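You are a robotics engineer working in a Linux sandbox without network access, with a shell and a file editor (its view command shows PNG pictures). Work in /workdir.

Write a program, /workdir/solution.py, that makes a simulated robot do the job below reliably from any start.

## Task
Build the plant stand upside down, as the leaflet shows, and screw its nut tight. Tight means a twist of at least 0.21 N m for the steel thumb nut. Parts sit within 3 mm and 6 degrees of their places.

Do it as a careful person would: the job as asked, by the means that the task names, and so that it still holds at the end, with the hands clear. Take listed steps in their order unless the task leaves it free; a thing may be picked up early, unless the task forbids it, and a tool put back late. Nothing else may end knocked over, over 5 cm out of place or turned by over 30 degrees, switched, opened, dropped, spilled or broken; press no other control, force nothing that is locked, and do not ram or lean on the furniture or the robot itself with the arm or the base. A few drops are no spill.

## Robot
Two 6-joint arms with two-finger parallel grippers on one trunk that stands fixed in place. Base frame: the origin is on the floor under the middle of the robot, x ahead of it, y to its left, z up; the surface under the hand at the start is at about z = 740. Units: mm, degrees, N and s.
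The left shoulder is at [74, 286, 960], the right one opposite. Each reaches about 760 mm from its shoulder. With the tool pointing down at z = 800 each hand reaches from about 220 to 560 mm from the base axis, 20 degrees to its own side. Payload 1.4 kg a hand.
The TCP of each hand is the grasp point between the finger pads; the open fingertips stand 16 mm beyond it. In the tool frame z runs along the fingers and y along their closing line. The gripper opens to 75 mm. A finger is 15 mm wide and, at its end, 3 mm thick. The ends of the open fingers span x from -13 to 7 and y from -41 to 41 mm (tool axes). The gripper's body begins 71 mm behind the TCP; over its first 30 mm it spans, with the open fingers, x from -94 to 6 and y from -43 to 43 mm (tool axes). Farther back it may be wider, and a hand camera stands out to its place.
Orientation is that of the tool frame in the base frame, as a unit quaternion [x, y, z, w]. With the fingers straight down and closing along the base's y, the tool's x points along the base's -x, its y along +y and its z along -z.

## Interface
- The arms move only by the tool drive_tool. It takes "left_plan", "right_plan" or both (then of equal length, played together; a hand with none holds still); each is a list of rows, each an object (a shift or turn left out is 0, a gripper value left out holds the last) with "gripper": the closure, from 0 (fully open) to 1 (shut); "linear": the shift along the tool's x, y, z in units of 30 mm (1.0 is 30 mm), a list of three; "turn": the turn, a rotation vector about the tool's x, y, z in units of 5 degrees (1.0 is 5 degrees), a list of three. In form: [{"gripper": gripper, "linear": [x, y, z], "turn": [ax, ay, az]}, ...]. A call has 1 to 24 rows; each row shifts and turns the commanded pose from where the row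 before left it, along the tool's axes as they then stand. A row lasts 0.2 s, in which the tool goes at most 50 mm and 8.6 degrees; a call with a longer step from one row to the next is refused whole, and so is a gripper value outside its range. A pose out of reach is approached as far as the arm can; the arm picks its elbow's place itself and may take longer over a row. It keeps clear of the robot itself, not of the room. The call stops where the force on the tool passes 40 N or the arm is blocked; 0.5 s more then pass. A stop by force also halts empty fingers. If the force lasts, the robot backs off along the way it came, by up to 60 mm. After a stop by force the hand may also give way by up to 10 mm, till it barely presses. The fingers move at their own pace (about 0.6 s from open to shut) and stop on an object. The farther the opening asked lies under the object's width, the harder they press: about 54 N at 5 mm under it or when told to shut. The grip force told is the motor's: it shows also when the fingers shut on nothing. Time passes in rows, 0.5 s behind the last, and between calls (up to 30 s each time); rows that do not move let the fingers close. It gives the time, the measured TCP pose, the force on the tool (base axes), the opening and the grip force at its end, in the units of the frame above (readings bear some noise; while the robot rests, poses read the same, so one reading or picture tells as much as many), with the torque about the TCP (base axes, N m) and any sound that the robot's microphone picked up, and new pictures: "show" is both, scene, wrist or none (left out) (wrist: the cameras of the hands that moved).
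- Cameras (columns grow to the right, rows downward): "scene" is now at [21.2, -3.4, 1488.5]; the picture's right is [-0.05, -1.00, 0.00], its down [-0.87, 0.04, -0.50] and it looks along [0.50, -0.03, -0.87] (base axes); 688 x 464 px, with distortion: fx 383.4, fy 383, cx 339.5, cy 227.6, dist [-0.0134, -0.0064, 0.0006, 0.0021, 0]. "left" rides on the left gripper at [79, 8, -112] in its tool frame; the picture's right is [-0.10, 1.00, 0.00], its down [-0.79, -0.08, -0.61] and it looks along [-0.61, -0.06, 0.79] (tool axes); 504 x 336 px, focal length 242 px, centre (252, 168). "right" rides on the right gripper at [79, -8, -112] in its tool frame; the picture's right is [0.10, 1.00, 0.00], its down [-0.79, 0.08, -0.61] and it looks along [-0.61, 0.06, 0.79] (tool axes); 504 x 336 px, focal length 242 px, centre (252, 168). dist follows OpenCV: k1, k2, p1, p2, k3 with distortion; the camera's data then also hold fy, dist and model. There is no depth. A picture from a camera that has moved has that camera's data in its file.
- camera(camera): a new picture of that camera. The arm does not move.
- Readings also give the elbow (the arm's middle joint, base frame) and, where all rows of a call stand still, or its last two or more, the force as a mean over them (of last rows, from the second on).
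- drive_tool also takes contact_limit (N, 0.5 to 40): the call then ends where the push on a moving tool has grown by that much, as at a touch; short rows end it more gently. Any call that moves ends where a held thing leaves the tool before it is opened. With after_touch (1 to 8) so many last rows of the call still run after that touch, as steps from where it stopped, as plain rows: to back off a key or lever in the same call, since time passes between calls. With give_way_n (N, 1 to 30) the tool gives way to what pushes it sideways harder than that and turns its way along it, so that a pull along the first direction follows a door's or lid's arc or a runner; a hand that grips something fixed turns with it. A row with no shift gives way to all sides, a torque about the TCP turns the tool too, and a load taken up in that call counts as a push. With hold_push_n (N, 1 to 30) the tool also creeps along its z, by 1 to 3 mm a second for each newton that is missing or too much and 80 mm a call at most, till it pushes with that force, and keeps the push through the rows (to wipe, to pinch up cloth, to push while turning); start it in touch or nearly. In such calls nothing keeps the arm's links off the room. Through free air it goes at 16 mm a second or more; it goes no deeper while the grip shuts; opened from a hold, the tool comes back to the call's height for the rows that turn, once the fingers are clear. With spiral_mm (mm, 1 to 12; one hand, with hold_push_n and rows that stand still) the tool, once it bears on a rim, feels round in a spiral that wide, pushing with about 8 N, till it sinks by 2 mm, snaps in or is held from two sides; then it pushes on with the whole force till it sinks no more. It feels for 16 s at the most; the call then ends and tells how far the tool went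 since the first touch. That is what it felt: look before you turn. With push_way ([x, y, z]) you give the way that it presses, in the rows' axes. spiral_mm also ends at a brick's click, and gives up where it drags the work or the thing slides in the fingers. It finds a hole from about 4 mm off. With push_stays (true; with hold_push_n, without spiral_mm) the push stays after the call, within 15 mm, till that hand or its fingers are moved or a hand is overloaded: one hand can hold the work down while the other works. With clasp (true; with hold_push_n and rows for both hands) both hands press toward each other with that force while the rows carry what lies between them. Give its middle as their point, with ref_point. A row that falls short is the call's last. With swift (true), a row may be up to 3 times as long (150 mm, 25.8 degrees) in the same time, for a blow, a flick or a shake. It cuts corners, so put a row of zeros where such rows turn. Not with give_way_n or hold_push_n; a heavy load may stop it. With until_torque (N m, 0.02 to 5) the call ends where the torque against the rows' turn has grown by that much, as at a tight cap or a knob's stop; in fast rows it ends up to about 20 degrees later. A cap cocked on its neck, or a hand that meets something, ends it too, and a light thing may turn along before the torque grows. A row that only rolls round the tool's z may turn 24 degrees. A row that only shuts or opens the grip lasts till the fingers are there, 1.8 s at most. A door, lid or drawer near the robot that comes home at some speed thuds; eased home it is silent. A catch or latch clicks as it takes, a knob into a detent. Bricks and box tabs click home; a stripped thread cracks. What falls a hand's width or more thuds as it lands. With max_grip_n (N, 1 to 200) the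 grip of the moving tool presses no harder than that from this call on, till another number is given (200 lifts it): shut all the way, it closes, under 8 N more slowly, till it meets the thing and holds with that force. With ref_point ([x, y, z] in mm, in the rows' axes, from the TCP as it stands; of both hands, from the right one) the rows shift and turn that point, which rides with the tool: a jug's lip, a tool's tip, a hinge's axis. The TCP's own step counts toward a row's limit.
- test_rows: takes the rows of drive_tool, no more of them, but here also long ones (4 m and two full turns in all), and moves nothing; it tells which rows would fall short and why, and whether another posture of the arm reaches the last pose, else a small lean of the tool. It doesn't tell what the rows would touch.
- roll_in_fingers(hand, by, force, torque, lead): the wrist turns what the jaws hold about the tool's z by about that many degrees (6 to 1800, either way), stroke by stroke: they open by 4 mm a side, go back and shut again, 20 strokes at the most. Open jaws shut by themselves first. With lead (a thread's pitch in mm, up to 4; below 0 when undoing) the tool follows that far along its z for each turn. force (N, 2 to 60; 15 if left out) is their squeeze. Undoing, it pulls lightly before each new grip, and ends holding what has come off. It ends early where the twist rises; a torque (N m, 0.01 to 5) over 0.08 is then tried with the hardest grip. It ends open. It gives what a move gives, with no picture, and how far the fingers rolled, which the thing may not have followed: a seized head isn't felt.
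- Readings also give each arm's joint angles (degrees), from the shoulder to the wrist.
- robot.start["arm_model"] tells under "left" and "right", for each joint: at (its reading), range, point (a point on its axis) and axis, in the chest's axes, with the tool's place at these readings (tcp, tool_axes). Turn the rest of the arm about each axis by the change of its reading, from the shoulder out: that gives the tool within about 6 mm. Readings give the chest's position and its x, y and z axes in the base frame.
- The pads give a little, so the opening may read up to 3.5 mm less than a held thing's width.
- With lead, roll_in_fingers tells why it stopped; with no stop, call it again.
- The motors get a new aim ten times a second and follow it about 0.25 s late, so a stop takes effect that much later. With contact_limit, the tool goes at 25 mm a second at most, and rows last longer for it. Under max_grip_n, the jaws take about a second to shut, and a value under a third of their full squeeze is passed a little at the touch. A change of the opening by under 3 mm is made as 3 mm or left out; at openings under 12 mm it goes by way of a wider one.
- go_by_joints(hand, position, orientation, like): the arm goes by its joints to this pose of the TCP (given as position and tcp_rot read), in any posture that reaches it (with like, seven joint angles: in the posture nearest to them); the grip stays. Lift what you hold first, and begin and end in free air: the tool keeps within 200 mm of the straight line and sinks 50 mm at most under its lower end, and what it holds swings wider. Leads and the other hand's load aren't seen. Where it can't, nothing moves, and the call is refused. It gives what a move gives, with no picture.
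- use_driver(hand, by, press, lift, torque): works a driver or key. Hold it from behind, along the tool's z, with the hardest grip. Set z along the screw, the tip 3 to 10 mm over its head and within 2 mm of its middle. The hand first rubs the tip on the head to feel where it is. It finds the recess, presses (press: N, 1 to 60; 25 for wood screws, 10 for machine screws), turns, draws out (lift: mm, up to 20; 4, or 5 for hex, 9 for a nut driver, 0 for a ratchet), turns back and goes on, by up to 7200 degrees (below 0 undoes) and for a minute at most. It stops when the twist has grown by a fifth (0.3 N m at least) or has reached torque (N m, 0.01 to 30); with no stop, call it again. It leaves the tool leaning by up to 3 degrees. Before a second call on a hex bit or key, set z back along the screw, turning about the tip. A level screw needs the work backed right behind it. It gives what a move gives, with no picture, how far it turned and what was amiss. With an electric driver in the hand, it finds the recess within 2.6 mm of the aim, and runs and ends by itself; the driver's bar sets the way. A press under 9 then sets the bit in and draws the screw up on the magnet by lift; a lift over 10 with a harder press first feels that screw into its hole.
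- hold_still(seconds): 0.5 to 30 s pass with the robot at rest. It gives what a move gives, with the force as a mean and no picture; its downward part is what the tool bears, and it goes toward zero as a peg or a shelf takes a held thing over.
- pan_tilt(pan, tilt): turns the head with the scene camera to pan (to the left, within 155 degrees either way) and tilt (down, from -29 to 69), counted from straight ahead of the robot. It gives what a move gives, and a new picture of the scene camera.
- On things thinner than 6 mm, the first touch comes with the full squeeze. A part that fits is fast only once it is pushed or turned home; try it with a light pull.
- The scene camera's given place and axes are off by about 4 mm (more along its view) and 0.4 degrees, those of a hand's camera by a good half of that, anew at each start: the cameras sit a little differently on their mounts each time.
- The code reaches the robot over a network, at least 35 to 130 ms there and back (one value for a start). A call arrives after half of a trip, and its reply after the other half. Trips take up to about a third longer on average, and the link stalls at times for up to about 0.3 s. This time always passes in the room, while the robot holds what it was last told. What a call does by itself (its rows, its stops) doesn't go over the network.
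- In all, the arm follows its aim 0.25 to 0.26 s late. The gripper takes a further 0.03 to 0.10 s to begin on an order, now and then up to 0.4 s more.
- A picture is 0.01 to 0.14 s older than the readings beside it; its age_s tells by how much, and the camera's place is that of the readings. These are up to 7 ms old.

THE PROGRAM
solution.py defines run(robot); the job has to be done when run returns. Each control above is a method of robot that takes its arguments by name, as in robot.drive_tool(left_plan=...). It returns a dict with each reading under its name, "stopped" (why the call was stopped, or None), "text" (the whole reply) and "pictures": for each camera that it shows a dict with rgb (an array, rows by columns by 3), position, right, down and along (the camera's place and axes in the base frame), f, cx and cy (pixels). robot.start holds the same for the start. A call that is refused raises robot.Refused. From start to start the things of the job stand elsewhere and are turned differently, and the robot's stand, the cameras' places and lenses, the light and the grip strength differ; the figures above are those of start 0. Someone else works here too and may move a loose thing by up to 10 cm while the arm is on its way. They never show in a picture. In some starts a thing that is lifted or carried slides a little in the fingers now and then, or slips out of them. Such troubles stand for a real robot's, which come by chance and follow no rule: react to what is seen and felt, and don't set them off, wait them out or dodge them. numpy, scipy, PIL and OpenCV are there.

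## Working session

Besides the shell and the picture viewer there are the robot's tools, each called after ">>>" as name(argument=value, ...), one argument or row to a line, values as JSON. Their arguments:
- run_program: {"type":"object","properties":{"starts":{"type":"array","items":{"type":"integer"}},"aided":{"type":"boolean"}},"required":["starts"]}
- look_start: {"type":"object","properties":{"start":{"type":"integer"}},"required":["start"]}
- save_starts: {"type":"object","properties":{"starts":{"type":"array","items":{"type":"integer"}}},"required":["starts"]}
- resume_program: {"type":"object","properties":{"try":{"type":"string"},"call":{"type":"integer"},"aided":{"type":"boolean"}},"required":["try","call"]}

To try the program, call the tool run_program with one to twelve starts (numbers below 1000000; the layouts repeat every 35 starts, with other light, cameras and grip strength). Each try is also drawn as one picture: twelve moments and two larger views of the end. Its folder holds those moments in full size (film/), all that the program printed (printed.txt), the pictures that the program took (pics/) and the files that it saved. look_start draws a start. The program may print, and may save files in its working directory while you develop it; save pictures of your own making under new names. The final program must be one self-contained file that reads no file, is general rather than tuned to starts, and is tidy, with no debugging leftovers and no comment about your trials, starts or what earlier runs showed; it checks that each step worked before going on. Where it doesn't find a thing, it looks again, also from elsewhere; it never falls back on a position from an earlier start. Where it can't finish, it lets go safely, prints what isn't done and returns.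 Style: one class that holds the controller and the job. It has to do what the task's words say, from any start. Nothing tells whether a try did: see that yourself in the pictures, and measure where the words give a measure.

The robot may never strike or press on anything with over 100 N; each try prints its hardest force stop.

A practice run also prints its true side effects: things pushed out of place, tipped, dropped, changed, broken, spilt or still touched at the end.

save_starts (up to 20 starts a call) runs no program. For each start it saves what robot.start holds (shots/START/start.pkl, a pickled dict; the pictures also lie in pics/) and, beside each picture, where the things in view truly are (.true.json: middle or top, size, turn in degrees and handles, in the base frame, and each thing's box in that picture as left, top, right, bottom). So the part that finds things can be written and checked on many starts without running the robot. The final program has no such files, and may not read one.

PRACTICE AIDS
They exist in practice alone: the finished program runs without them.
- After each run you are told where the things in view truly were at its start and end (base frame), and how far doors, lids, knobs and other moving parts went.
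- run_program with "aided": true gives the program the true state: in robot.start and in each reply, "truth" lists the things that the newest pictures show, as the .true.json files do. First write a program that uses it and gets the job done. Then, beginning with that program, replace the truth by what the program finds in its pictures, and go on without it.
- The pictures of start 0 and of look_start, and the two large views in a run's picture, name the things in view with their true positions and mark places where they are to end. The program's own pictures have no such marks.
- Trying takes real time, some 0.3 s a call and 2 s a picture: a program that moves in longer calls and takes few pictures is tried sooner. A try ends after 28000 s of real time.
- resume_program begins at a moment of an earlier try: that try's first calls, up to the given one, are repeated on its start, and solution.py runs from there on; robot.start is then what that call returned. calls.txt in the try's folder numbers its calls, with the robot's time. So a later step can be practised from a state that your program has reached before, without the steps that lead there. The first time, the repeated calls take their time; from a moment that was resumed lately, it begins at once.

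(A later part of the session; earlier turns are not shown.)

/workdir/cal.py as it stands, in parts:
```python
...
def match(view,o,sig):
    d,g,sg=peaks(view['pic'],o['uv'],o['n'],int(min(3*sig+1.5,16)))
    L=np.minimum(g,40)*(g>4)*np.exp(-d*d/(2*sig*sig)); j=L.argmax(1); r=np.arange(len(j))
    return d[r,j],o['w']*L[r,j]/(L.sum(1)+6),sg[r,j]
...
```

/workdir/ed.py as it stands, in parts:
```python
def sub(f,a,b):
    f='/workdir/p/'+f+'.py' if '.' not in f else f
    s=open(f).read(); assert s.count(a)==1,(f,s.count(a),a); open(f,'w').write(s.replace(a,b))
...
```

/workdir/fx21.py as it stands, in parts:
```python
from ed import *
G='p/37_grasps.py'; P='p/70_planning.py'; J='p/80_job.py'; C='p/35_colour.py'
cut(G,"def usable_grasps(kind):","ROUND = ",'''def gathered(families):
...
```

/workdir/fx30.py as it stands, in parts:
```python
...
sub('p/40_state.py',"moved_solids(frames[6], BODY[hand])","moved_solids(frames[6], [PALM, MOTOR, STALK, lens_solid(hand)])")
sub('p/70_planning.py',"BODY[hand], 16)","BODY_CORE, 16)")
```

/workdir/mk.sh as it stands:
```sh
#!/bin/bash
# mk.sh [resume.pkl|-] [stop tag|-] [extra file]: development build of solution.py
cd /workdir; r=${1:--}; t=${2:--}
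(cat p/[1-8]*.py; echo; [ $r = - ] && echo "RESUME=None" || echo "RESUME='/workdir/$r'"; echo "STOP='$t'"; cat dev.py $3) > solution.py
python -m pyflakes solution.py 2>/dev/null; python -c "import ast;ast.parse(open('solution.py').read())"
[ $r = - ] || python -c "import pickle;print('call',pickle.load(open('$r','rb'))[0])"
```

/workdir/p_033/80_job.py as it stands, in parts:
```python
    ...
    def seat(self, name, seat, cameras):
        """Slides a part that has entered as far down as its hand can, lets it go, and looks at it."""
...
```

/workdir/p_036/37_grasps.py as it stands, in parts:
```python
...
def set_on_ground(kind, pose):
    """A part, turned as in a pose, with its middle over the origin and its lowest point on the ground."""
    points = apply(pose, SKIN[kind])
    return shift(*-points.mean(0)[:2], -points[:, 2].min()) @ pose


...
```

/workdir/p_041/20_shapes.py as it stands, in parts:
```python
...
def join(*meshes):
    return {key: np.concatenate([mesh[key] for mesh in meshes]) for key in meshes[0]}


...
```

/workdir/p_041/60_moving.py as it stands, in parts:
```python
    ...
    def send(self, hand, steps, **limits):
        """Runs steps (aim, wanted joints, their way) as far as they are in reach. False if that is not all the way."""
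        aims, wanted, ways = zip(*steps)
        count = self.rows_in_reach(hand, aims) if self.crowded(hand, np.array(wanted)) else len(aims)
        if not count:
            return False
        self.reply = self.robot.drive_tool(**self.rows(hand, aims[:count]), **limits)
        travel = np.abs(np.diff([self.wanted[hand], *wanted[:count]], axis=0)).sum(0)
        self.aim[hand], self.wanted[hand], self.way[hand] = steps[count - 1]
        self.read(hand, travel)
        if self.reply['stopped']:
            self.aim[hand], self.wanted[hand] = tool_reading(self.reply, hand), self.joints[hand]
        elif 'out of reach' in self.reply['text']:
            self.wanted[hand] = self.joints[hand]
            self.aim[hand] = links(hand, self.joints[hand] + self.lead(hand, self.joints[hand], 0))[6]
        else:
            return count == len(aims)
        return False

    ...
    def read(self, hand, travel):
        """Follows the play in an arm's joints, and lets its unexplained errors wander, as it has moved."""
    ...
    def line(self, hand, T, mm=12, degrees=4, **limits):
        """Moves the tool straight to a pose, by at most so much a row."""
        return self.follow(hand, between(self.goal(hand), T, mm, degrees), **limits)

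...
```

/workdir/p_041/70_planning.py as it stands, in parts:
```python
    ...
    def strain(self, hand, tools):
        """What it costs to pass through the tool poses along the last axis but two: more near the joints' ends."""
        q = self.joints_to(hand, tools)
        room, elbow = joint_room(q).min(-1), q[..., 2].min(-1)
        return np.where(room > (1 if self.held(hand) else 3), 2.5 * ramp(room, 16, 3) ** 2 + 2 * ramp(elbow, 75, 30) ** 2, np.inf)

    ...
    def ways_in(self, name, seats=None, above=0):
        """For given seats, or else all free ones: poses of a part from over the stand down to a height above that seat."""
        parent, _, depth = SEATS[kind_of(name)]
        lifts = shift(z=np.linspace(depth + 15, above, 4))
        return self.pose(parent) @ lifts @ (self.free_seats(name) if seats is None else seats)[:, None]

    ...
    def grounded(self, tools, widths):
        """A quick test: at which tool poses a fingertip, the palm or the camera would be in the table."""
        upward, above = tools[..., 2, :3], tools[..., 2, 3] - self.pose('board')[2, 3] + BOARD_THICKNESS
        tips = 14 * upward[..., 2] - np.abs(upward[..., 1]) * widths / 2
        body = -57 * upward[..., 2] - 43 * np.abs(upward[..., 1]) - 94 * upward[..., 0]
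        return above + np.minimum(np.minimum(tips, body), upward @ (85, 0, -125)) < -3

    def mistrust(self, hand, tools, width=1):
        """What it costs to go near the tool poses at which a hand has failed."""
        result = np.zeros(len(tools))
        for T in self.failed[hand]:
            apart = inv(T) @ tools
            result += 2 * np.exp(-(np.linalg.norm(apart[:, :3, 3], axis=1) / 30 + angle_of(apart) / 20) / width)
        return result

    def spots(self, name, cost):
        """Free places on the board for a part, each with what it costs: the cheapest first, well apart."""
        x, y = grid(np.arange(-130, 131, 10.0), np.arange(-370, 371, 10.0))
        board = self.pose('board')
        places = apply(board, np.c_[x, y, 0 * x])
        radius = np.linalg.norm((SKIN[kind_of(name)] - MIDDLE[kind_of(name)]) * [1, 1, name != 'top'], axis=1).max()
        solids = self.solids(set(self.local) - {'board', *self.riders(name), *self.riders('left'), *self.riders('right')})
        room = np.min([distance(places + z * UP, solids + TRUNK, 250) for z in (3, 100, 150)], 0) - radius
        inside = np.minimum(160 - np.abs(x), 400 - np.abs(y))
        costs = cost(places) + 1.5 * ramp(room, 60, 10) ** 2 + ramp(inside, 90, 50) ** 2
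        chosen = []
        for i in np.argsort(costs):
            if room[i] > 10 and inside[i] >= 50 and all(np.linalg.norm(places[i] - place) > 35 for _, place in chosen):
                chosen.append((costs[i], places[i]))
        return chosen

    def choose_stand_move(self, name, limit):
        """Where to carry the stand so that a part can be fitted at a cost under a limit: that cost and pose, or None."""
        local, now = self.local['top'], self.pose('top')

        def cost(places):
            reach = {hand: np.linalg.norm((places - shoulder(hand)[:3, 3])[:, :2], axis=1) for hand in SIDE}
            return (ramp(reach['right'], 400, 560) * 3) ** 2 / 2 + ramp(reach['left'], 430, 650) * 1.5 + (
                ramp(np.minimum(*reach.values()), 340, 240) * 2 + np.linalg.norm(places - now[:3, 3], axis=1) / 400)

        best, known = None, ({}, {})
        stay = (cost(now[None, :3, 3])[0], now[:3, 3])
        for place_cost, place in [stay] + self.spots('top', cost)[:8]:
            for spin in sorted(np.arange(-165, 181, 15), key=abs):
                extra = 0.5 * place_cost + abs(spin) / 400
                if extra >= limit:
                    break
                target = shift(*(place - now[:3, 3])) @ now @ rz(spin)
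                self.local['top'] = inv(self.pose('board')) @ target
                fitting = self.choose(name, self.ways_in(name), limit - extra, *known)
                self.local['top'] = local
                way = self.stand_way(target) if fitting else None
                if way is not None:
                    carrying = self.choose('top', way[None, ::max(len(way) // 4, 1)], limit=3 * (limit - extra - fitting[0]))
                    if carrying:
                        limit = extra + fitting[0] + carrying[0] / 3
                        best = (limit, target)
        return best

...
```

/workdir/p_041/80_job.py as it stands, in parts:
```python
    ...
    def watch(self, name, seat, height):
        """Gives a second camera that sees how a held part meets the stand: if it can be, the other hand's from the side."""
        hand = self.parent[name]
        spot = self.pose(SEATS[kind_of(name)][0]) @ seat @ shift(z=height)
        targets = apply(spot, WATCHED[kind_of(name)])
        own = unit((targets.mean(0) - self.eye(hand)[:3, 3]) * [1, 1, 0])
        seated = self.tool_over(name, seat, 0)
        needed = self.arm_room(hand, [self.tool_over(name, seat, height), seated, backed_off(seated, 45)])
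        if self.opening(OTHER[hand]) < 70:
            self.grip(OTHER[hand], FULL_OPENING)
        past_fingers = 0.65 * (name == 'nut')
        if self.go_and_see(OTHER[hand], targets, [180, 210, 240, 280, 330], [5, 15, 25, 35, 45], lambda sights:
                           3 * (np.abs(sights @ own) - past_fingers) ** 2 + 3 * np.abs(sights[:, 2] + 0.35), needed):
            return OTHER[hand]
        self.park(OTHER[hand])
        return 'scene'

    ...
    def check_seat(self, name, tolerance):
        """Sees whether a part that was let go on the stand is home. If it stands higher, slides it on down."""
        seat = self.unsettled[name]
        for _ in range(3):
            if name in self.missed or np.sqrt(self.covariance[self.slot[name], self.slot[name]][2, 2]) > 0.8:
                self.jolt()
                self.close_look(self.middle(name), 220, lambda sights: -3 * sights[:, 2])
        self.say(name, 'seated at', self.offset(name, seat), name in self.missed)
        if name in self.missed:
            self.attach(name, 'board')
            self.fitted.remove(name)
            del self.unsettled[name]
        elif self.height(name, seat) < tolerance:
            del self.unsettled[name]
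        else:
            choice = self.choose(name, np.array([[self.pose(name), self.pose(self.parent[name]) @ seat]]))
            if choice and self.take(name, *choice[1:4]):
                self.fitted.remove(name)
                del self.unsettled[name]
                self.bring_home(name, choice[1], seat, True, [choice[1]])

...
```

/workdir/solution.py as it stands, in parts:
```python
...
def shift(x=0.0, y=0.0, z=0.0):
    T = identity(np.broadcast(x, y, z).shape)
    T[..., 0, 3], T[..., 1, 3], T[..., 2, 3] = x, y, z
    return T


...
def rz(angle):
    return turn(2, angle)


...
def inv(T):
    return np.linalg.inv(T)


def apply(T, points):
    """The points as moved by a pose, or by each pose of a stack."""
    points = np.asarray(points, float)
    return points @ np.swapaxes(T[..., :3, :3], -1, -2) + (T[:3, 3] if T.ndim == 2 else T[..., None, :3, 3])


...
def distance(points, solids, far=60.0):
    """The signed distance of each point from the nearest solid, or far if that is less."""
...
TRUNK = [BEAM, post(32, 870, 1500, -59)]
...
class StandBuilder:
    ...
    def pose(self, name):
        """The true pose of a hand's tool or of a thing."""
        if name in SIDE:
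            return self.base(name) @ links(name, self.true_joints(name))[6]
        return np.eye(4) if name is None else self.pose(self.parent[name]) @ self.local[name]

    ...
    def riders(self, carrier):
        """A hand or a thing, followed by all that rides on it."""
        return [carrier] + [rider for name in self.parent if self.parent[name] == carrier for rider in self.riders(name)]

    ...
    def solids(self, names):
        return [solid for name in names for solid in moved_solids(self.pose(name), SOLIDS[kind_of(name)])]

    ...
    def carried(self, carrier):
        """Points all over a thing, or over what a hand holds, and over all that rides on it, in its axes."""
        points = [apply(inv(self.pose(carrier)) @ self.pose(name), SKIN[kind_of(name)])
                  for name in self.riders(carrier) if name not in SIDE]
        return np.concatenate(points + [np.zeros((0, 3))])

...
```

```bash
cd /workdir; cat > wrapit.py <<'E'
import glob,re,ast
from ed import *
sub('p/60_moving.py',"aims, wanted, ways = zip(*steps)","aims, wanted, _ = zip(*steps)")
sub('p/70_planning.py','"""For given seats, or else all free ones: poses of a part from over the stand down to a height above that seat."""','"""For given seats, or else all free ones: poses of a part from over the stand down to a height above each."""')
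sub('p/70_planning.py','"""Where to carry the stand so that a part can be fitted at a cost under a limit: that cost and pose, or None."""','"""Where to carry the stand so that a part can be fitted at a cost under a limit: cost and pose, or None."""')
sub('p/80_job.py','"""Gives a second camera that sees how a held part meets the stand: if it can be, the other hand\'s from the side."""','"""Gives a second camera that sees a held part meet the stand: at best the other hand\'s, from the side."""')
def options(line):
    st=[];out=[]
    for i,c in enumerate(line):
        if c in '([{': st.append(i)
        elif c in ')]}' and st: st.pop()
        elif c==' ' and st and i>len(line)-len(line.lstrip()):
            rest=line[i+1:]
            pr=0 if rest.startswith(('for ','if ')) else 1 if line[i-1]==',' else 2 if rest.startswith(('and ','or ','+ ','- ')) else None
            if pr is None: continue
            a,b=line[:i],' '*(st[-1]+1)+rest
            if len(a)<=120 and len(b)<=120: out.append((len(st),pr,-i,a+'\n'+b))
    return sorted(out)
def top_level(line):
    m=re.match(r'^( *(?:return |[^=]*? \+?= ))(.*)$',line)
    if not m: return []
    head,body=m.groups(); d=0; out=[]
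    if body.count('(')+body.count('[')!=body.count(')')+body.count(']'): return []
    for i,c in enumerate(body):
        d+=(c in '([{')-(c in ')]}')
        if c==' ' and d==0 and body[i+1:].startswith(('and ','or ','+ ','* ')):
            a,b=head+'('+body[:i],' '*(len(head)+1)+body[i+1:]+')'
            if len(a)<=120 and len(b)<=120: out.append((body[i+1]=='*',-i,a+'\n'+b))
    return sorted(out)
for f in sorted(glob.glob('p/*.py')):
    L=open(f).read().split('\n')
    for k,l in enumerate(L):
        if len(l)>120 and 'self.say' not in l:
            o=options(l); t=top_level(l)
            new=t[0][-1] if t and (not o or o[0][0]>1 or o[0][1]) else o[0][-1] if o else None
            print(new or 'MANUAL '+l); L[k]=new or l
    open(f,'w').write('\n'.join(L))
E
python wrapit.py
```

```text
    body = loft([[(a, -6.8, b), (a, 6.8, b), (c, 6.8, d), (c, -6.8, d)]
                 for (a, b), (c, d) in zip(LEG_LOWER, LEG_UPPER)])
                     for z, neck, wide, length in ((-0.2, 2, 5.4, 9.9), (2.8, 3.5, 6.8, 10.95),
                                                   (39.5, 3.5, 6.8, 10.95))])
        return (ramp(red - 0.12 * np.clip(-light, -0.5, 0), 0.33, 0.45) * ramp(light, -1.5, -0.9)
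                * ramp(blue, -0.7, -0.5))
        by_edges = [(shift(x, 0, z) @ ry(-slope) @ rx(side) @ pinch(0, -4.5, bearing, lean), width,
                     cost + np.abs(lean) / 60)
                    for x, z, slope, width, cost in ((15, 21.3, 7, 36.5, 4), (44.5, 46, 59, 22.5, 4),
                                                     (55, 66.4, 63, 19.6, 5))]
    columns = zip(*[(poses, *np.broadcast_arrays(width, costs, poses[:, 0, 0])[:2])
                    for poses, width, costs in families])
    ways = [(rest, [set_on_ground(kind, rest @ spin) for spin in spins]
             if rest[2, 2] < 0.5 and kind != 'leg' else [rest], 0)
            for what, part in (('offset', joint), ('wander', joint), ('drift', joint),
                               ('play', -joint * self.slack[name]),
        return [carrier] + [rider for name in self.parent if self.parent[name] == carrier
                            for rider in self.riders(name)]
            return [self.unsettled[name] @ shift(z=z) @ LEG_SAG @ ry(sag) for z in heights for sag in (0, 4, 9)
                    if 3 * sag <= z]
        rough = [fit_outline(halved(picture), mesh, expected, scale * covariance, screen, self.rng, 3)
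                 for scale in (1, 2, 2, 4)]
        return [slot for slot in IN_RACK.values()
                if np.linalg.norm(others - (self.pose('rack') @ slot)[:3, 3], axis=1).min() > 20]
                    tries.append((score,
                                  shift(*(ground(spot + offset, middle[2]) - ground(spot, middle[2]))[:2]) @ local))
            likely += [(self.local['rack'] @ shift(z=lift) @ slot, 4, 3) for slot in self.free_slots(name)
                       for lift in (0, 12)]
        return (name in self.missed and name in self.loose()
                and bool(set(self.rivals(name, self.local[name])) - self.missed))
            covariance = turned(inv(level(local)) @ local,
                                spread((7 if kind == 'cleat' else 4, 4, height), (lean, lean, 7)))
            solids += (self.arm_solids(hand, self.joints_to(hand, T))
                       + moved_solids(T, finger_solids(self.opening(hand))))
        scattered = (start + (goal - start) * share
                     + width * self.rng.normal([0, -18, 5, 0, 0, 0], [14, 14, 20, 22, 14, 14], (count, 6)))
        return (self.travel(hand, T)
                or (self.holding(hand) is not False and self.park(OTHER[hand]) and self.travel(hand, T)))
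        costs += (ramp(joint_room(q), 18, 5) + cost(sights[:, :3, 2]) + np.abs(roll) / 300
                  + self.mistrust(hand, tools, 4))
        return np.where(room > (1 if self.held(hand) else 3),
                        2.5 * ramp(room, 16, 3) ** 2 + 2 * ramp(elbow, 75, 30) ** 2, np.inf)
                    costs + self.strain(hand, picks) + self.mistrust(hand, at), np.where(self.grounded(at, widths),
                                                                                         np.inf, np.nan))
                    at_pick[grasp] = self.cramp(hand, picks[grasp, :3], opening_for(kind, width),
                                                beside + self.solids([name]))
        solids = self.solids(set(self.local)
                             - {'board', *self.riders(name), *self.riders('left'), *self.riders('right')})
                    carrying = self.choose('top', way[None, ::max(len(way) // 4, 1)],
                                           limit=3 * (limit - extra - fitting[0]))
        solids = self.solids(set(self.local)
                             - {'board', *self.riders('top'), *self.riders('left'), *self.riders('right')})
            room = distance(apply(way, self.carried('top')).reshape(-1, 3), solids + TRUNK, 10).reshape(len(way),
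                                                                                                        -1).min(1)
MANUAL                         self.parent[name], self.local[name] = 'board', inv(self.pose('board')) @ shift(*place) @ rz(yaw) @ rest
        targets = np.array([shift(*place) @ rz(yaw) @ resting for place in self.handy_spots(name)[:8]
                            for yaw in (0, -45, 45)])
        second = self.close_look(self.middle(name), reach, lambda sights: 6 * np.abs(sights @ sight - 0.6),
                                 self.riders(name))
        for spot in [None] * 3 + [(0, 380), (-60, 130), (60, -100), (0, -400), (-120, 500), (130, 500), (60, 100),
                                  None]:
            self.follow(hand, [self.tool_over(name, seat @ rock, z) for rock, z in zip(rocking, heights)], free=False,
                        push=push)
                run = max((np.array(run)[good[run]] for run in np.split(np.arange(len(q)), np.flatnonzero(~good))),
                          key=len)
        self.drive(hand, [self.wanted[hand]] * 2, free=False,
                   push=np.array([push / 2, 0]) * (not self.reply['stopped']))
```

```bash
cd /workdir; cat > fx31.py <<'E'
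from ed import *
sub('p/70_planning.py',"""                    costs + self.strain(hand, picks) + self.mistrust(hand, at), np.where(self.grounded(at, widths),
                                                                                         np.inf, np.nan))""","""                    costs + self.strain(hand, picks) + self.mistrust(hand, at),
                    np.where(self.grounded(at, widths), np.inf, np.nan))""")
sub('p/70_planning.py',"""            room = distance(apply(way, self.carried('top')).reshape(-1, 3), solids + TRUNK, 10).reshape(len(way),
                                                                                                        -1).min(1)""","""            points = apply(way, self.carried('top'))
            room = distance(points.reshape(-1, 3), solids + TRUNK, 10).reshape(len(way), -1).min(1)""")
sub('p/70_planning.py',"""                        self.parent[name], self.local[name] = 'board', inv(self.pose('board')) @ shift(*place) @ rz(yaw) @ rest
""","""                        self.parent[name] = 'board'
                        self.local[name] = inv(self.pose('board')) @ shift(*place) @ rz(yaw) @ rest
""")
sub('p/70_planning.py',"""        solids = self.solids(set(self.local)
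                             - {'board', *self.riders(name), *self.riders('left'), *self.riders('right')})""","""        solids = self.solids_beside(name)""")
sub('p/70_planning.py',"""        solids = self.solids(set(self.local)
                             - {'board', *self.riders('top'), *self.riders('left'), *self.riders('right')})""","""        solids = self.solids_beside('top')""")
sub('p/70_planning.py',"""    def spots(self, name, cost):""","""    def solids_beside(self, name):
        \"\"\"What else stands on the board.\"\"\"
        return self.solids(set(self.local) - {'board', *self.riders(name), *self.riders('left'), *self.riders('right')})

    def spots(self, name, cost):""")
sub('p/80_job.py',"""        for spot in [None] * 3 + [(0, 380), (-60, 130), (60, -100), (0, -400), (-120, 500), (130, 500), (60, 100),
                                  None]:""","""        spots = [(0, 380), (-60, 130), (60, -100), (0, -400), (-120, 500), (130, 500), (60, 100)]
        for spot in [None] * 3 + spots + [None]:""")
sub('p/37_grasps.py',"""    ways = [(rest, [set_on_ground(kind, rest @ spin) for spin in spins]
             if rest[2, 2] < 0.5 and kind != 'leg' else [rest], 0)
            for rest in rests]""","""    ways = [(rest, [set_on_ground(kind, rest @ spin) for spin in spins], 0) if rest[2, 2] < 0.5 and kind != 'leg'
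            else (rest, [rest], 0) for rest in rests]""")
E
python fx31.py; python final.py; python chk.py; python - <<'E'
import ast,difflib
a=ast.unparse(ast.parse(open('/workdir/clean_041.py').read())).split('\n'); b=ast.unparse(ast.parse(open('/workdir/solution.py').read())).split('\n')
for l in difflib.unified_diff(a,b,lineterm='',n=0):
    if not l.startswith('@@'): print(l[:170])
E
grep -n "#" solution.py | grep -v -- "-----" | cut -c1-190
```

```text
2564 lines; longest 120
unused def __init__
['StandBuilder']
--- 
+++ 
-    ways = [(rest, [set_on_ground(kind, rest @ spin) for spin in spins] if rest[2, 2] < 0.5 and kind != 'leg' else [rest], 0) for rest in rests]
+    ways = [(rest, [set_on_ground(kind, rest @ spin) for spin in spins], 0) if rest[2, 2] < 0.5 and kind != 'leg' else (rest, [rest], 0) for rest in rests]
-        aims, wanted, ways = zip(*steps)
+        aims, wanted, _ = zip(*steps)
-        """For given seats, or else all free ones: poses of a part from over the stand down to a height above that seat."""
+        """For given seats, or else all free ones: poses of a part from over the stand down to a height above each."""
+    def solids_beside(self, name):
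+        """What else stands on the board."""
+        return self.solids(set(self.local) - {'board', *self.riders(name), *self.riders('left'), *self.riders('right')})
+
-        solids = self.solids(set(self.local) - {'board', *self.riders(name), *self.riders('left'), *self.riders('right')})
+        solids = self.solids_beside(name)
-        """Where to carry the stand so that a part can be fitted at a cost under a limit: that cost and pose, or None."""
+        """Where to carry the stand so that a part can be fitted at a cost under a limit: cost and pose, or None."""
-        solids = self.solids(set(self.local) - {'board', *self.riders('top'), *self.riders('left'), *self.riders('right')})
+        solids = self.solids_beside('top')
-            room = distance(apply(way, self.carried('top')).reshape(-1, 3), solids + TRUNK, 10).reshape(len(way), -1).min(1)
+            points = apply(way, self.carried('top'))
+            room = distance(points.reshape(-1, 3), solids + TRUNK, 10).reshape(len(way), -1).min(1)
-                        self.parent[name], self.local[name] = ('board', inv(self.pose('board')) @ shift(*place) @ rz(yaw) @ rest)
+                        self.parent[name] = 'board'
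+                        self.local[name] = inv(self.pose('board')) @ shift(*place) @ rz(yaw) @ rest
-        for spot in [None] * 3 + [(0, 380), (-60, 130), (60, -100), (0, -400), (-120, 500), (130, 500), (60, 100), None]:
+        spots = [(0, 380), (-60, 130), (60, -100), (0, -400), (-120, 500), (130, 500), (60, 100)]
+        for spot in [None] * 3 + spots + [None]:
-        """Gives a second camera that sees how a held part meets the stand: if it can be, the other hand's from the side."""
+        """Gives a second camera that sees a held part meet the stand: at best the other hand's, from the side."""
132:JOINT_STIFFNESS = np.array([80, 80, 80, 10, 10, 10])  # N m per radian
211:# A mesh holds edges, the normals of the two faces at each edge, and triangles.
212:# A solid is a box with rounded upright edges: its pose, its half sizes and the rounding.
324:# Each thing's frame lies in the middle of its underside. A leg's lies at the foot of its dovetail's
325:# neck, with x along the leg. The board's lies on its upper face, with x away from the robot.
423:# A finger's sections, from its tip to its root: z, the two ends in x, and the inner and outer face in y.
634:            # The last four unknowns take up errors that the whole outline shares: shift, swelling and glare.
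741:# How each part can rest on a flat surface, and the turn after which its silhouette repeats.
750:# The turn about its own axis after which a part with a round silhouette looks the same again.
851:# Where each part belongs: on which part, in which poses, and how far above these it first meets the stand.
859:LEG_SAG = shift(-0.5, 0, -0.3) @ ry(2.2)  # how a leg hangs in the play of its slot
860:NUT_HOME = shift(z=156.9)  # The nut's seat is where its thread begins; from there it is screwed down to here.
861:TWIST = 0.34  # N m: what the nut is tightened to, with room for the reading's error
901:LET_GO_BY = {'cleat': 6, 'pillar': 6, 'leg': 24, 'plate': 6, 'nut': 0}  # how far over its seat, if it has to be
911:# What the readings may be off by: the joints' errors in degrees, and those of the bases and mounts as twists.
921:FADING = {'wander': 40, 'drift': 200}  # the joints' travel, in degrees, over which these errors change
956:        self.unsettled = {}  # The seats of parts that are on the stand, but not yet seen to be home.
1332:                    continue  # Beside the board, shadows look like a leg on its edge.
1411:        least = 0.6 if kind == 'cleat' and picture['camera'] in SIDE else 0.35  # The cleat has the table's colour.
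1724:            if room > 0 and half[2] > 10 * half[0]:  # a rod is thin enough to pass between the points of a skin
```

```bash
cd /workdir; cat p/50_seeing.py
```

```text
    # ------------------------------------------------------------ seeing

    def snap(self, camera):
        return self.note(camera, self.robot.camera(camera=camera)['pictures'][camera])

    def note(self, camera, picture):
        """Takes over the readings that come with a picture."""
        if camera in SIDE:
            self.joints[camera] = joints_for(camera, camera_reading(picture) @ inv(MOUNT[camera]))
        else:
            self.head = camera_reading(picture)
        return {**picture, 'camera': camera}

    def robot_faces(self, camera):
        """The triangles of the robot that can stand in a camera's way."""
        faces = [faces_of([BEAM])]
        for hand in SIDE:
            opening = self.opening(hand) - 2.5 * bool(self.held(hand))
            faces.append(apply(self.pose(hand), fingers_mesh(opening, FINGER_BULK)['faces']))
            faces.append(faces_of(moved_solids(self.pose(hand), [PALM]) if hand == camera else self.arm_solids(hand)))
        return np.concatenate(faces)

    def screen(self, picture, leave_out):
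        """The triangles of everything but some things, in a camera's axes."""
        if 'robot' not in picture:
            picture['robot'] = apply(inv(self.eye(picture['camera'])), self.robot_faces(picture['camera']))
        view = inv(self.eye(picture['camera']))
        return np.concatenate([picture['robot']] + [apply(view @ self.pose(other), MESH[kind_of(other)]['faces'])
                                                    for other in self.local if other not in [*leave_out, 'board']])

    def free_view(self, picture, things):
        """A mask of the pixels that neither the robot nor these things cover."""
        solids = [BEAM] + self.solids(things)
        for hand in SIDE:
            solids += moved_solids(self.pose(hand), [PALM, *finger_solids(self.opening(hand))])
            solids += self.arm_solids(hand) * (hand != picture['camera'])
        return 1 - cv2.dilate(cover(picture, moved_solids(inv(self.eye(picture['camera'])), solids)), np.ones((3, 3)))

    def fit(self, picture, name, leeway=0):
        """Fits a thing's outline near where it is expected."""
        slopes = self.relative_slopes(name, self.eye_slopes(picture['camera']))
        return fit_outline(picture, MESH[kind_of(name)], inv(self.eye(picture['camera'])) @ self.pose(name),
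                           slopes @ (self.covariance + leeway) @ slopes.T, self.screen(picture, [name]), self.rng,
                           6 if name == 'board' else 2.5)

    def mishap(self, name):
        """How far a part may have slid or been pushed without notice."""
        parent = self.parent[name]
        if parent in SIDE:
            return self.leeway(name, (3, 0.3, 3.5), (0.8, 7, 0.8), self.pose(parent))
        if parent == 'board':
            return self.leeway(name, (5, 5, 0.2), (0.3, 0.3, 5))
        if name in self.unsettled:
            return self.leeway(name, (0.5, 0.5, 4), (2, 2, 1.5))
        if name in self.fitted:
            return self.leeway(name, (0.2, 0.2, 4), (0.6, 0.6, 1)) + self.leeway('top', (3, 3, 0), (0, 0, 3))
        return self.leeway(name, (1.5, 1.5, 4), (1.5, 1.5, 2))

    def slides(self, name):
        """Other poses on its parent that a held part, one let go over its seat, or a holder may have slid to."""
        local = self.local[name]
        if name in HOLDERS and name in self.missed:
            x, y, yaw = grid(*[np.arange(-100, 101, 20)] * 2, [-24, -12, 0, 12, 24])
            return list(shift(x, y) @ local @ rz(yaw))
        if self.parent[name] in SIDE:
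            downward = unit(-self.pose(self.parent[name])[2, :3] * [1, 0, 1])
            return [shift(*mm * downward) @ shift(z=8) @ ry(angle) @ shift(z=-8) @ local
                    for mm, angle in zip(*grid([0, 6, 12, 18, 24], [0, -12, 12]))]
        if name in self.unsettled:
            above = (inv(self.unsettled[name]) @ local)[2, 3]
            heights = np.arange(0, above + 6, 5)
            if name not in LEGS:
                return list(local @ shift(z=heights - above))
            return [self.unsettled[name] @ shift(z=z) @ LEG_SAG @ ry(sag) for z in heights for sag in (0, 4, 9)
                    if 3 * sag <= z]
        return []

    def slid(self, picture, name, expected):
        """Tries the ways in which a part may have slid. If one fits clearly better, the part is taken to sit so."""
        before, support = self.local[name], expected['support'] if expected and expected['length'] > 12 else 0
        best = (evidence(expected) + 4, before)
        for local in self.slides(name) if support < 0.8 else []:
            self.local[name] = local
            fit = self.fit(picture, name, self.mishap(name))
            if evidence(fit) > best[0] and fit['support'] - 6 / fit['length'] > max(0.52, support + 0.06):
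                best = (evidence(fit), inv(self.pose(self.parent[name])) @ self.eye(picture['camera']) @ fit['pose'])
        self.local[name] = best[1]
        if best[1] is not before:
            self.covariance += self.mishap(name)
        return best[1] is not before

    def measure(self, picture, name):
        """Takes in what a picture shows of a thing, or notes that it is not where it should show."""
        fit = self.fit(picture, name)
        if self.slid(picture, name, fit):
            fit = self.fit(picture, name)
        if fit is None or fit['length'] < 12:
            return
        if name != 'board' and fit['length'] > 40 and (fit['support'] < 0.55 or fit['surprise'] > 25):
            wider = self.fit(picture, name, self.mishap(name))
            if wider and wider['support'] > max(0.52, fit['support'] + (0.1 if fit['surprise'] < 25 else -0.02)):
                self.covariance += self.mishap(name)
                fit = wider
        if fit['support'] > 0.42 and fit['surprise'] < 40:
            self.fuse(self.relative_slopes(name, self.eye_slopes(picture['camera'])), fit['information'], fit['vector'])
            self.seen.add(name)
            self.missed.discard(name)
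        elif fit['length'] > 30:
            self.missed.add(name)

    def measure_fingers(self, picture):
        """The open fingers show how the hand's camera sits on its mount."""
        hand = picture['camera']
        mount = MOUNT[hand] @ motion(self.error(hand, 'mount'))
        slopes = np.zeros((6, len(self.errors)))
        slopes[:, self.slot[hand, 'mount']] = -adjoint(mount)
        fit = fit_outline(picture, fingers_mesh(self.opening(hand), FINGER), inv(mount),
                          slopes @ self.covariance @ slopes.T, apply(inv(mount), faces_of([PALM])), self.rng)
        if fit and fit['support'] > 0.55:
            self.fuse(slopes, fit['information'] / 6, fit['vector'] / 6)
            self.finger_looks[hand] += 1

    def orient(self, picture):
        """Finds roughly how a camera looks at the board while that is too unsure to fit things one by one."""
        camera = picture['camera']
        slopes = self.relative_slopes('board', self.eye_slopes(camera))
        covariance = slopes @ self.covariance @ slopes.T
        if np.degrees(np.sqrt(np.trace(covariance[3:, 3:]))) < 1.0:
            return True
        view = inv(self.eye(camera))
        mesh, expected, screen = self.whole('board'), view @ self.pose('board'), apply(view, self.robot_faces(camera))
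        rough = [fit_outline(halved(picture), mesh, expected, scale * covariance, screen, self.rng, 3)
                 for scale in (1, 2, 2, 4)]
        fit = max([fit_outline(picture, mesh, fit['pose'], covariance / 6, screen, self.rng) for fit in rough if fit],
                  key=evidence, default=None)
        if fit is None or fit['length'] < 150 or fit['support'] < 0.45:
            return False
        self.fuse(slopes, fit['information'] / 40, fit['information'] / 40 @ twist(inv(expected) @ fit['pose']))
        return True

    def take_in(self, picture, leave_out=()):
        """Measures everything that a picture shows: first what is fixed, then the rest by size."""
        camera = picture['camera']
        self.seen = set()
        if camera in SIDE:
            if self.finger_looks[camera] < 3 and self.opening(camera) > 70 and not self.held(camera):
                self.measure_fingers(picture)
            if not self.orient(picture):
                return picture
        for name in ['board', *HOLDERS, *PARTS]:
            if name in self.local and name not in leave_out and not self.ousted(name):
                self.measure(picture, name)
        if camera in SIDE and 'top' in self.seen and self.parent['top'] == 'board' and not self.fitted:
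            self.check_pins(picture)
        return picture

    def look(self, camera, leave_out=()):
        return self.take_in(self.snap(camera), leave_out)

    def find_board(self, picture):
        """Finds the green board in a picture of the scene camera, by sliding its shape over a top view."""
        cell = 8
        x, y = np.meshgrid(np.arange(-500, 1100, cell), np.arange(-1100, 1100, cell), indexing='ij')
        points = apply(inv(self.eye('scene')), np.stack([x, y, np.full(x.shape, BOARD_HEIGHT)], -1))
        pixels = project(picture, points)
        shown = in_picture(picture, pixels) & (points[..., 2] > 100)
        shown &= sample(self.free_view(picture, []), pixels * shown[..., None]) > 0
        red = sample(colour_features(picture['rgb'])[..., 0], pixels * shown[..., None])
        green = np.float32(ramp(red - np.median(red[shown]), -0.05, -0.15) - 0.3) * shown
        u, v = np.meshgrid(*[np.arange(-60, 61) * cell] * 2, indexing='ij')
        best = (0, None)
        for yaw in np.arange(-90, 90, 1.5):
            beyond = (np.abs(apply(rz(-yaw), np.stack([u, v, 0 * u], -1))[..., :2]) - [160, 400]).max(-1)
            score = cv2.matchTemplate(green, np.float32((beyond < 0) * 2.0 - (beyond < 35)), cv2.TM_CCORR)
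            i, j = np.unravel_index(score.argmax(), score.shape)
            if score[i, j] > best[0]:
                best = (score[i, j], shift(x[i + 60, j + 60], y[i + 60, j + 60], BOARD_HEIGHT) @ rz(yaw))
        if best[0] < 500:
            return False
        self.parent, self.local, self.seen, self.missed = {}, {}, set(), set()
        self.put('board', None, best[1], turned(inv(best[1]), spread((8, 14, 1.5), (0.1, 0.1, 1.2))))
        for name, local in HOLDERS.items():
            self.put(name, 'board', local, spread((2, 2, 0.2), (0.1, 0.1, 0.4)))
        for leg in LEGS:
            self.put(leg, 'rack', IN_RACK[leg], spread((0.8, 0.4, 0.5), (0.4, 0.8, 0.5)))
        self.orient(picture)
        self.take_in(picture)
        return 'board' in self.seen

    def balance(self, picture):
        """The board's colour in a picture, against which the other colours are judged."""
        x, y = grid(np.arange(-150, 151, 12), np.arange(-390, 391, 12))
        points = apply(inv(self.eye(picture['camera'])) @ self.pose('board'), np.c_[x, y, 0 * x])
        points = points[(points[:, 2] > 20) & in_picture(picture, project(picture, points))]
        points = points[~hidden(points, self.screen(picture, []))]
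        if len(points) > 40 or picture['camera'] not in self.board_colour:
            colours = sample(colour_features(picture['rgb']), project(picture, points))
            greenest = colours[np.argsort(colours[:, 0])[:len(colours) * 2 // 3]]
            self.board_colour[picture['camera']] = np.median(greenest, 0) if len(greenest) else np.zeros(3)
        return self.board_colour[picture['camera']]

    def free_slots(self, name):
        """The poses in the leg holder into which a leg may have dropped back."""
        others = np.array([self.pose(leg)[:3, 3] for leg in LEGS if leg != name and leg in self.local] + [np.zeros(3)])
        return [slot for slot in IN_RACK.values()
                if np.linalg.norm(others - (self.pose('rack') @ slot)[:3, 3], axis=1).min() > 20]

    def see_through(self, name):
        """What does not count as hiding a part that is searched for. A glint on that part may pass for the nut."""
        return [*self.riders(name), *self.missed, 'nut']

    def candidates(self, picture, name):
        """Resting poses on the board whose silhouettes cover patches of a part's colour, with how well they do."""
        kind, camera = kind_of(name), picture['camera']
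        eye = inv(self.pose('board')) @ self.eye(camera)
        free = self.free_view(picture, set(self.local) - {*self.see_through(name), 'board', 'rack' * (kind == 'leg')})
        scale = picture['f'] / (1.15 * eye[2, 3])
        tint = np.float32(tint_map(kind, picture, self.balance(picture), scale) * free)
        picture, tint, free = padded(picture, 80), np.pad(tint, 80), np.pad(free, 80)
        size = scale * {'top': 170, 'cleat': 50, 'pillar': 45, 'leg': 30, 'plate': 55, 'nut': 26}[kind]
        patches = cv2.GaussianBlur(tint, (0, 0), size / 4)
        rows, columns = np.nonzero((patches == cv2.dilate(patches, np.ones((int(size), int(size))))) & (patches > 0.25))

        def ground(pixel, height):
            direction = eye[:3, :3] @ ray(picture, pixel)
            return eye[:3, 3] + direction * (height - eye[2, 3]) / min(direction[2], -0.01)

        spots = [np.array([u, v], float) for _, u, v in sorted(zip(-patches[rows, columns], columns, rows))]
        places = np.array([ground(spot, MIDDLE[kind][2]) for spot in spots]).reshape(-1, 3)
        on_table = (distance(places, BACKDROP) > 0) & (np.abs(places[:, :2] - [45, 0]) < [275, 650]).all(1)
        spots = np.array(spots)[on_table][:12 if kind == 'nut' else 5]
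        found = []
        for spot in spots:
            for rest, period in RESTS[kind]:
                middle = apply(rest, MIDDLE[kind])
                if kind == 'leg' and middle[2] > 10 and (np.abs(ground(spot, middle[2])[:2]) > [155, 395]).any():
                    continue  # Beside the board, shadows look like a leg on its edge.
                tries = []
                for yaw in np.arange(0, max(period, 1), 12):
                    local = shift(*ground(spot, middle[2])[:2]) @ rz(yaw) @ shift(*-middle[:2]) @ rest
                    mask = cover(picture, moved_solids(inv(eye) @ local, SOLIDS[kind]))
                    score, offset = overlap(mask, tint, free, int(size * 0.7) + 2)
                    tries.append((score,
                                  shift(*(ground(spot + offset, middle[2]) - ground(spot, middle[2]))[:2]) @ local))
                found += sorted(tries, key=lambda item: -item[0])[:2]
        found = [item for item in found if item[0] > 0.2 and distance(apply(item[1], SKIN[kind]), BACKDROP).min() > -20]
        found = [(score, way) for score, flat in sorted(found, key=lambda item: -item[0])[:8]
                 for way in supported(kind, flat, eye[:3, 3])]
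        found = [item for item in found if item[0] > found[0][0] - 0.25]
        likely = [(self.local[name], 2, 1.5)] if self.parent.get(name) == 'board' else []
        if kind == 'leg':
            likely += [(self.local['rack'] @ shift(z=lift) @ slot, 4, 3) for slot in self.free_slots(name)
                       for lift in (0, 12)]
        for way in likely:
            mask = cover(picture, moved_solids(inv(eye) @ way[0], SOLIDS[kind]))
            found.append((max(overlap(mask, tint, free, 6)[0], 0.1), way))
        return found

    def spun(self, picture, mesh, spins, local, screen, margin=0):
        """A part with a round silhouette, turned about its own axis so that its pins or slots lie on edges.

        A turn of more than a few degrees has to be better by a margin.
        """
        view = inv(self.eye(picture['camera'])) @ self.pose('board')

        def score(spin):
            line = outline(picture, mesh, view @ local @ rz(spin), screen)
            if not len(line['weight']):
                return 0
            offsets, strengths, _ = edges_near(picture, line, 2, 2)
            return line['weight'] @ ((sharpness(strengths) * np.exp(-offsets ** 2 / 2)).max(1) - 0.35)

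        return local @ rz(max(spins, key=lambda spin: score(spin) - margin * (abs(spin) > 4)))

    def check_pins(self, picture):
        """Only its pins show how the bare top is turned, and an outline may cling to a pin's wrong side."""
        screen = self.screen(picture, ['top'])
        shown = outline(picture, PINS, inv(self.eye(picture['camera'])) @ self.pose('top'), screen)['weight'].sum()
        local = self.spun(picture, PINS, np.arange(-90, 90, 2), self.local['top'], screen, 4)
        if shown > 8 and angle_of(inv(local) @ self.local['top']) > 5:
            self.local['top'] = local
            self.loosen('top', 0, (0, 0, 2))
            self.measure(picture, 'top')

    def rivals(self, name, local):
        """The other loose parts that take up the same space as a part at a pose on the board."""
        inside = apply(self.pose('board') @ local, CORE[kind_of(name)])
        return [other for other in self.loose() if other in self.local and other not in (name, 'top')
                and np.mean(distance(inside, self.solids([other])) < 0) > 0.15]

    def ousted(self, name):
        """Whether another part has been found where a missed one was thought to be."""
        return (name in self.missed and name in self.loose()
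                and bool(set(self.rivals(name, self.local[name])) - self.missed))

    def find(self, picture, name, earlier=None):
        """Searches a whole picture for a loose part. If it shows, the part's place starts anew from there.

        If the part was found in an earlier picture, the pose has to suit both.
        """
        kind = kind_of(name)
        riders = self.riders(name)
        picture['view'] = inv(self.eye(picture['camera'])) @ self.pose('board')
        picture['screen'] = self.screen(picture, self.see_through(name))
        mesh = self.whole(name)
        period = 360 if set(riders[1:]) & set(LEGS) else SPIN.get(kind, 0)
        expected = apply(self.local[name], MIDDLE[kind]) if self.parent.get(name) == 'board' else np.full(3, np.inf)

        def refit(shown, local, covariance):
            fit = fit_outline(shown, mesh, shown['view'] @ local, covariance, shown['screen'], self.rng)
            if fit is None or fit['length'] < 12:
                return 0, local, covariance
            narrowed = inv(inv(covariance) + fit['information']) + spread(0.5, 0.5)
            return fit['support'] - 2 / fit['length'], inv(shown['view']) @ fit['pose'], narrowed

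        least = 0.6 if kind == 'cleat' and picture['camera'] in SIDE else 0.35  # The cleat has the table's colour.
        found = []
        for region, (local, height, lean) in self.candidates(picture, name):
            height, lean = (6, max(lean, 5)) if earlier else (height, lean)
            covariance = turned(inv(level(local)) @ local,
                                spread((7 if kind == 'cleat' else 4, 4, height), (lean, lean, 7)))
            support, local, narrowed = refit(picture, local, covariance)
            if support and period:
                local = self.spun(picture, mesh, np.arange(0, period, 4), local, picture['screen'])
                covariance = covariance + spread(0, (0, 0, 4))
                support, local, narrowed = refit(picture, local, covariance)
            if support > 0.35 and earlier:
                before, local, covariance = refit(earlier, local, 2 * narrowed)
                support, local, _ = refit(picture, local, covariance)
                support = (2 * min(support, before) + max(support, before)) / 3
            rivals = [self.fit(picture, other) for other in self.rivals(name, local) if other not in self.missed]
            if support > max([least] + [fit['support'] for fit in rivals if fit]):
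                score = region + 1.5 * support - 0.3 * (tilt(local) > 50 and kind in ('cleat', 'plate', 'nut'))
                middle = apply(local, MIDDLE[kind])
                away = np.linalg.norm(middle - expected)
                score += 0.25 * (away < 25) - bool(earlier and away > 60)
                doubt = 0.2 * sum(np.linalg.norm(middle - place) < 25 for place in self.false_leads)
                found += [(score - doubt, local, turned(inv(local), covariance))] * bool(score > 1.05)
        if not found:
            return False
        self.put(name, 'board', *max(found, key=lambda item: item[0])[1:])
        self.missed.update(self.rivals(name, self.local[name]))
        for other in riders:
            self.measure(picture, other)
        return bool(self.seen & set(riders))
```

```bash
cd /workdir; cp solution.py clean_042.py; ./mk.sh - -; rm -rf p_042; cp -r p p_042; df -h /workdir | tail -1
```

```text
/dev/vda        252G   20G   63G  24% /
```

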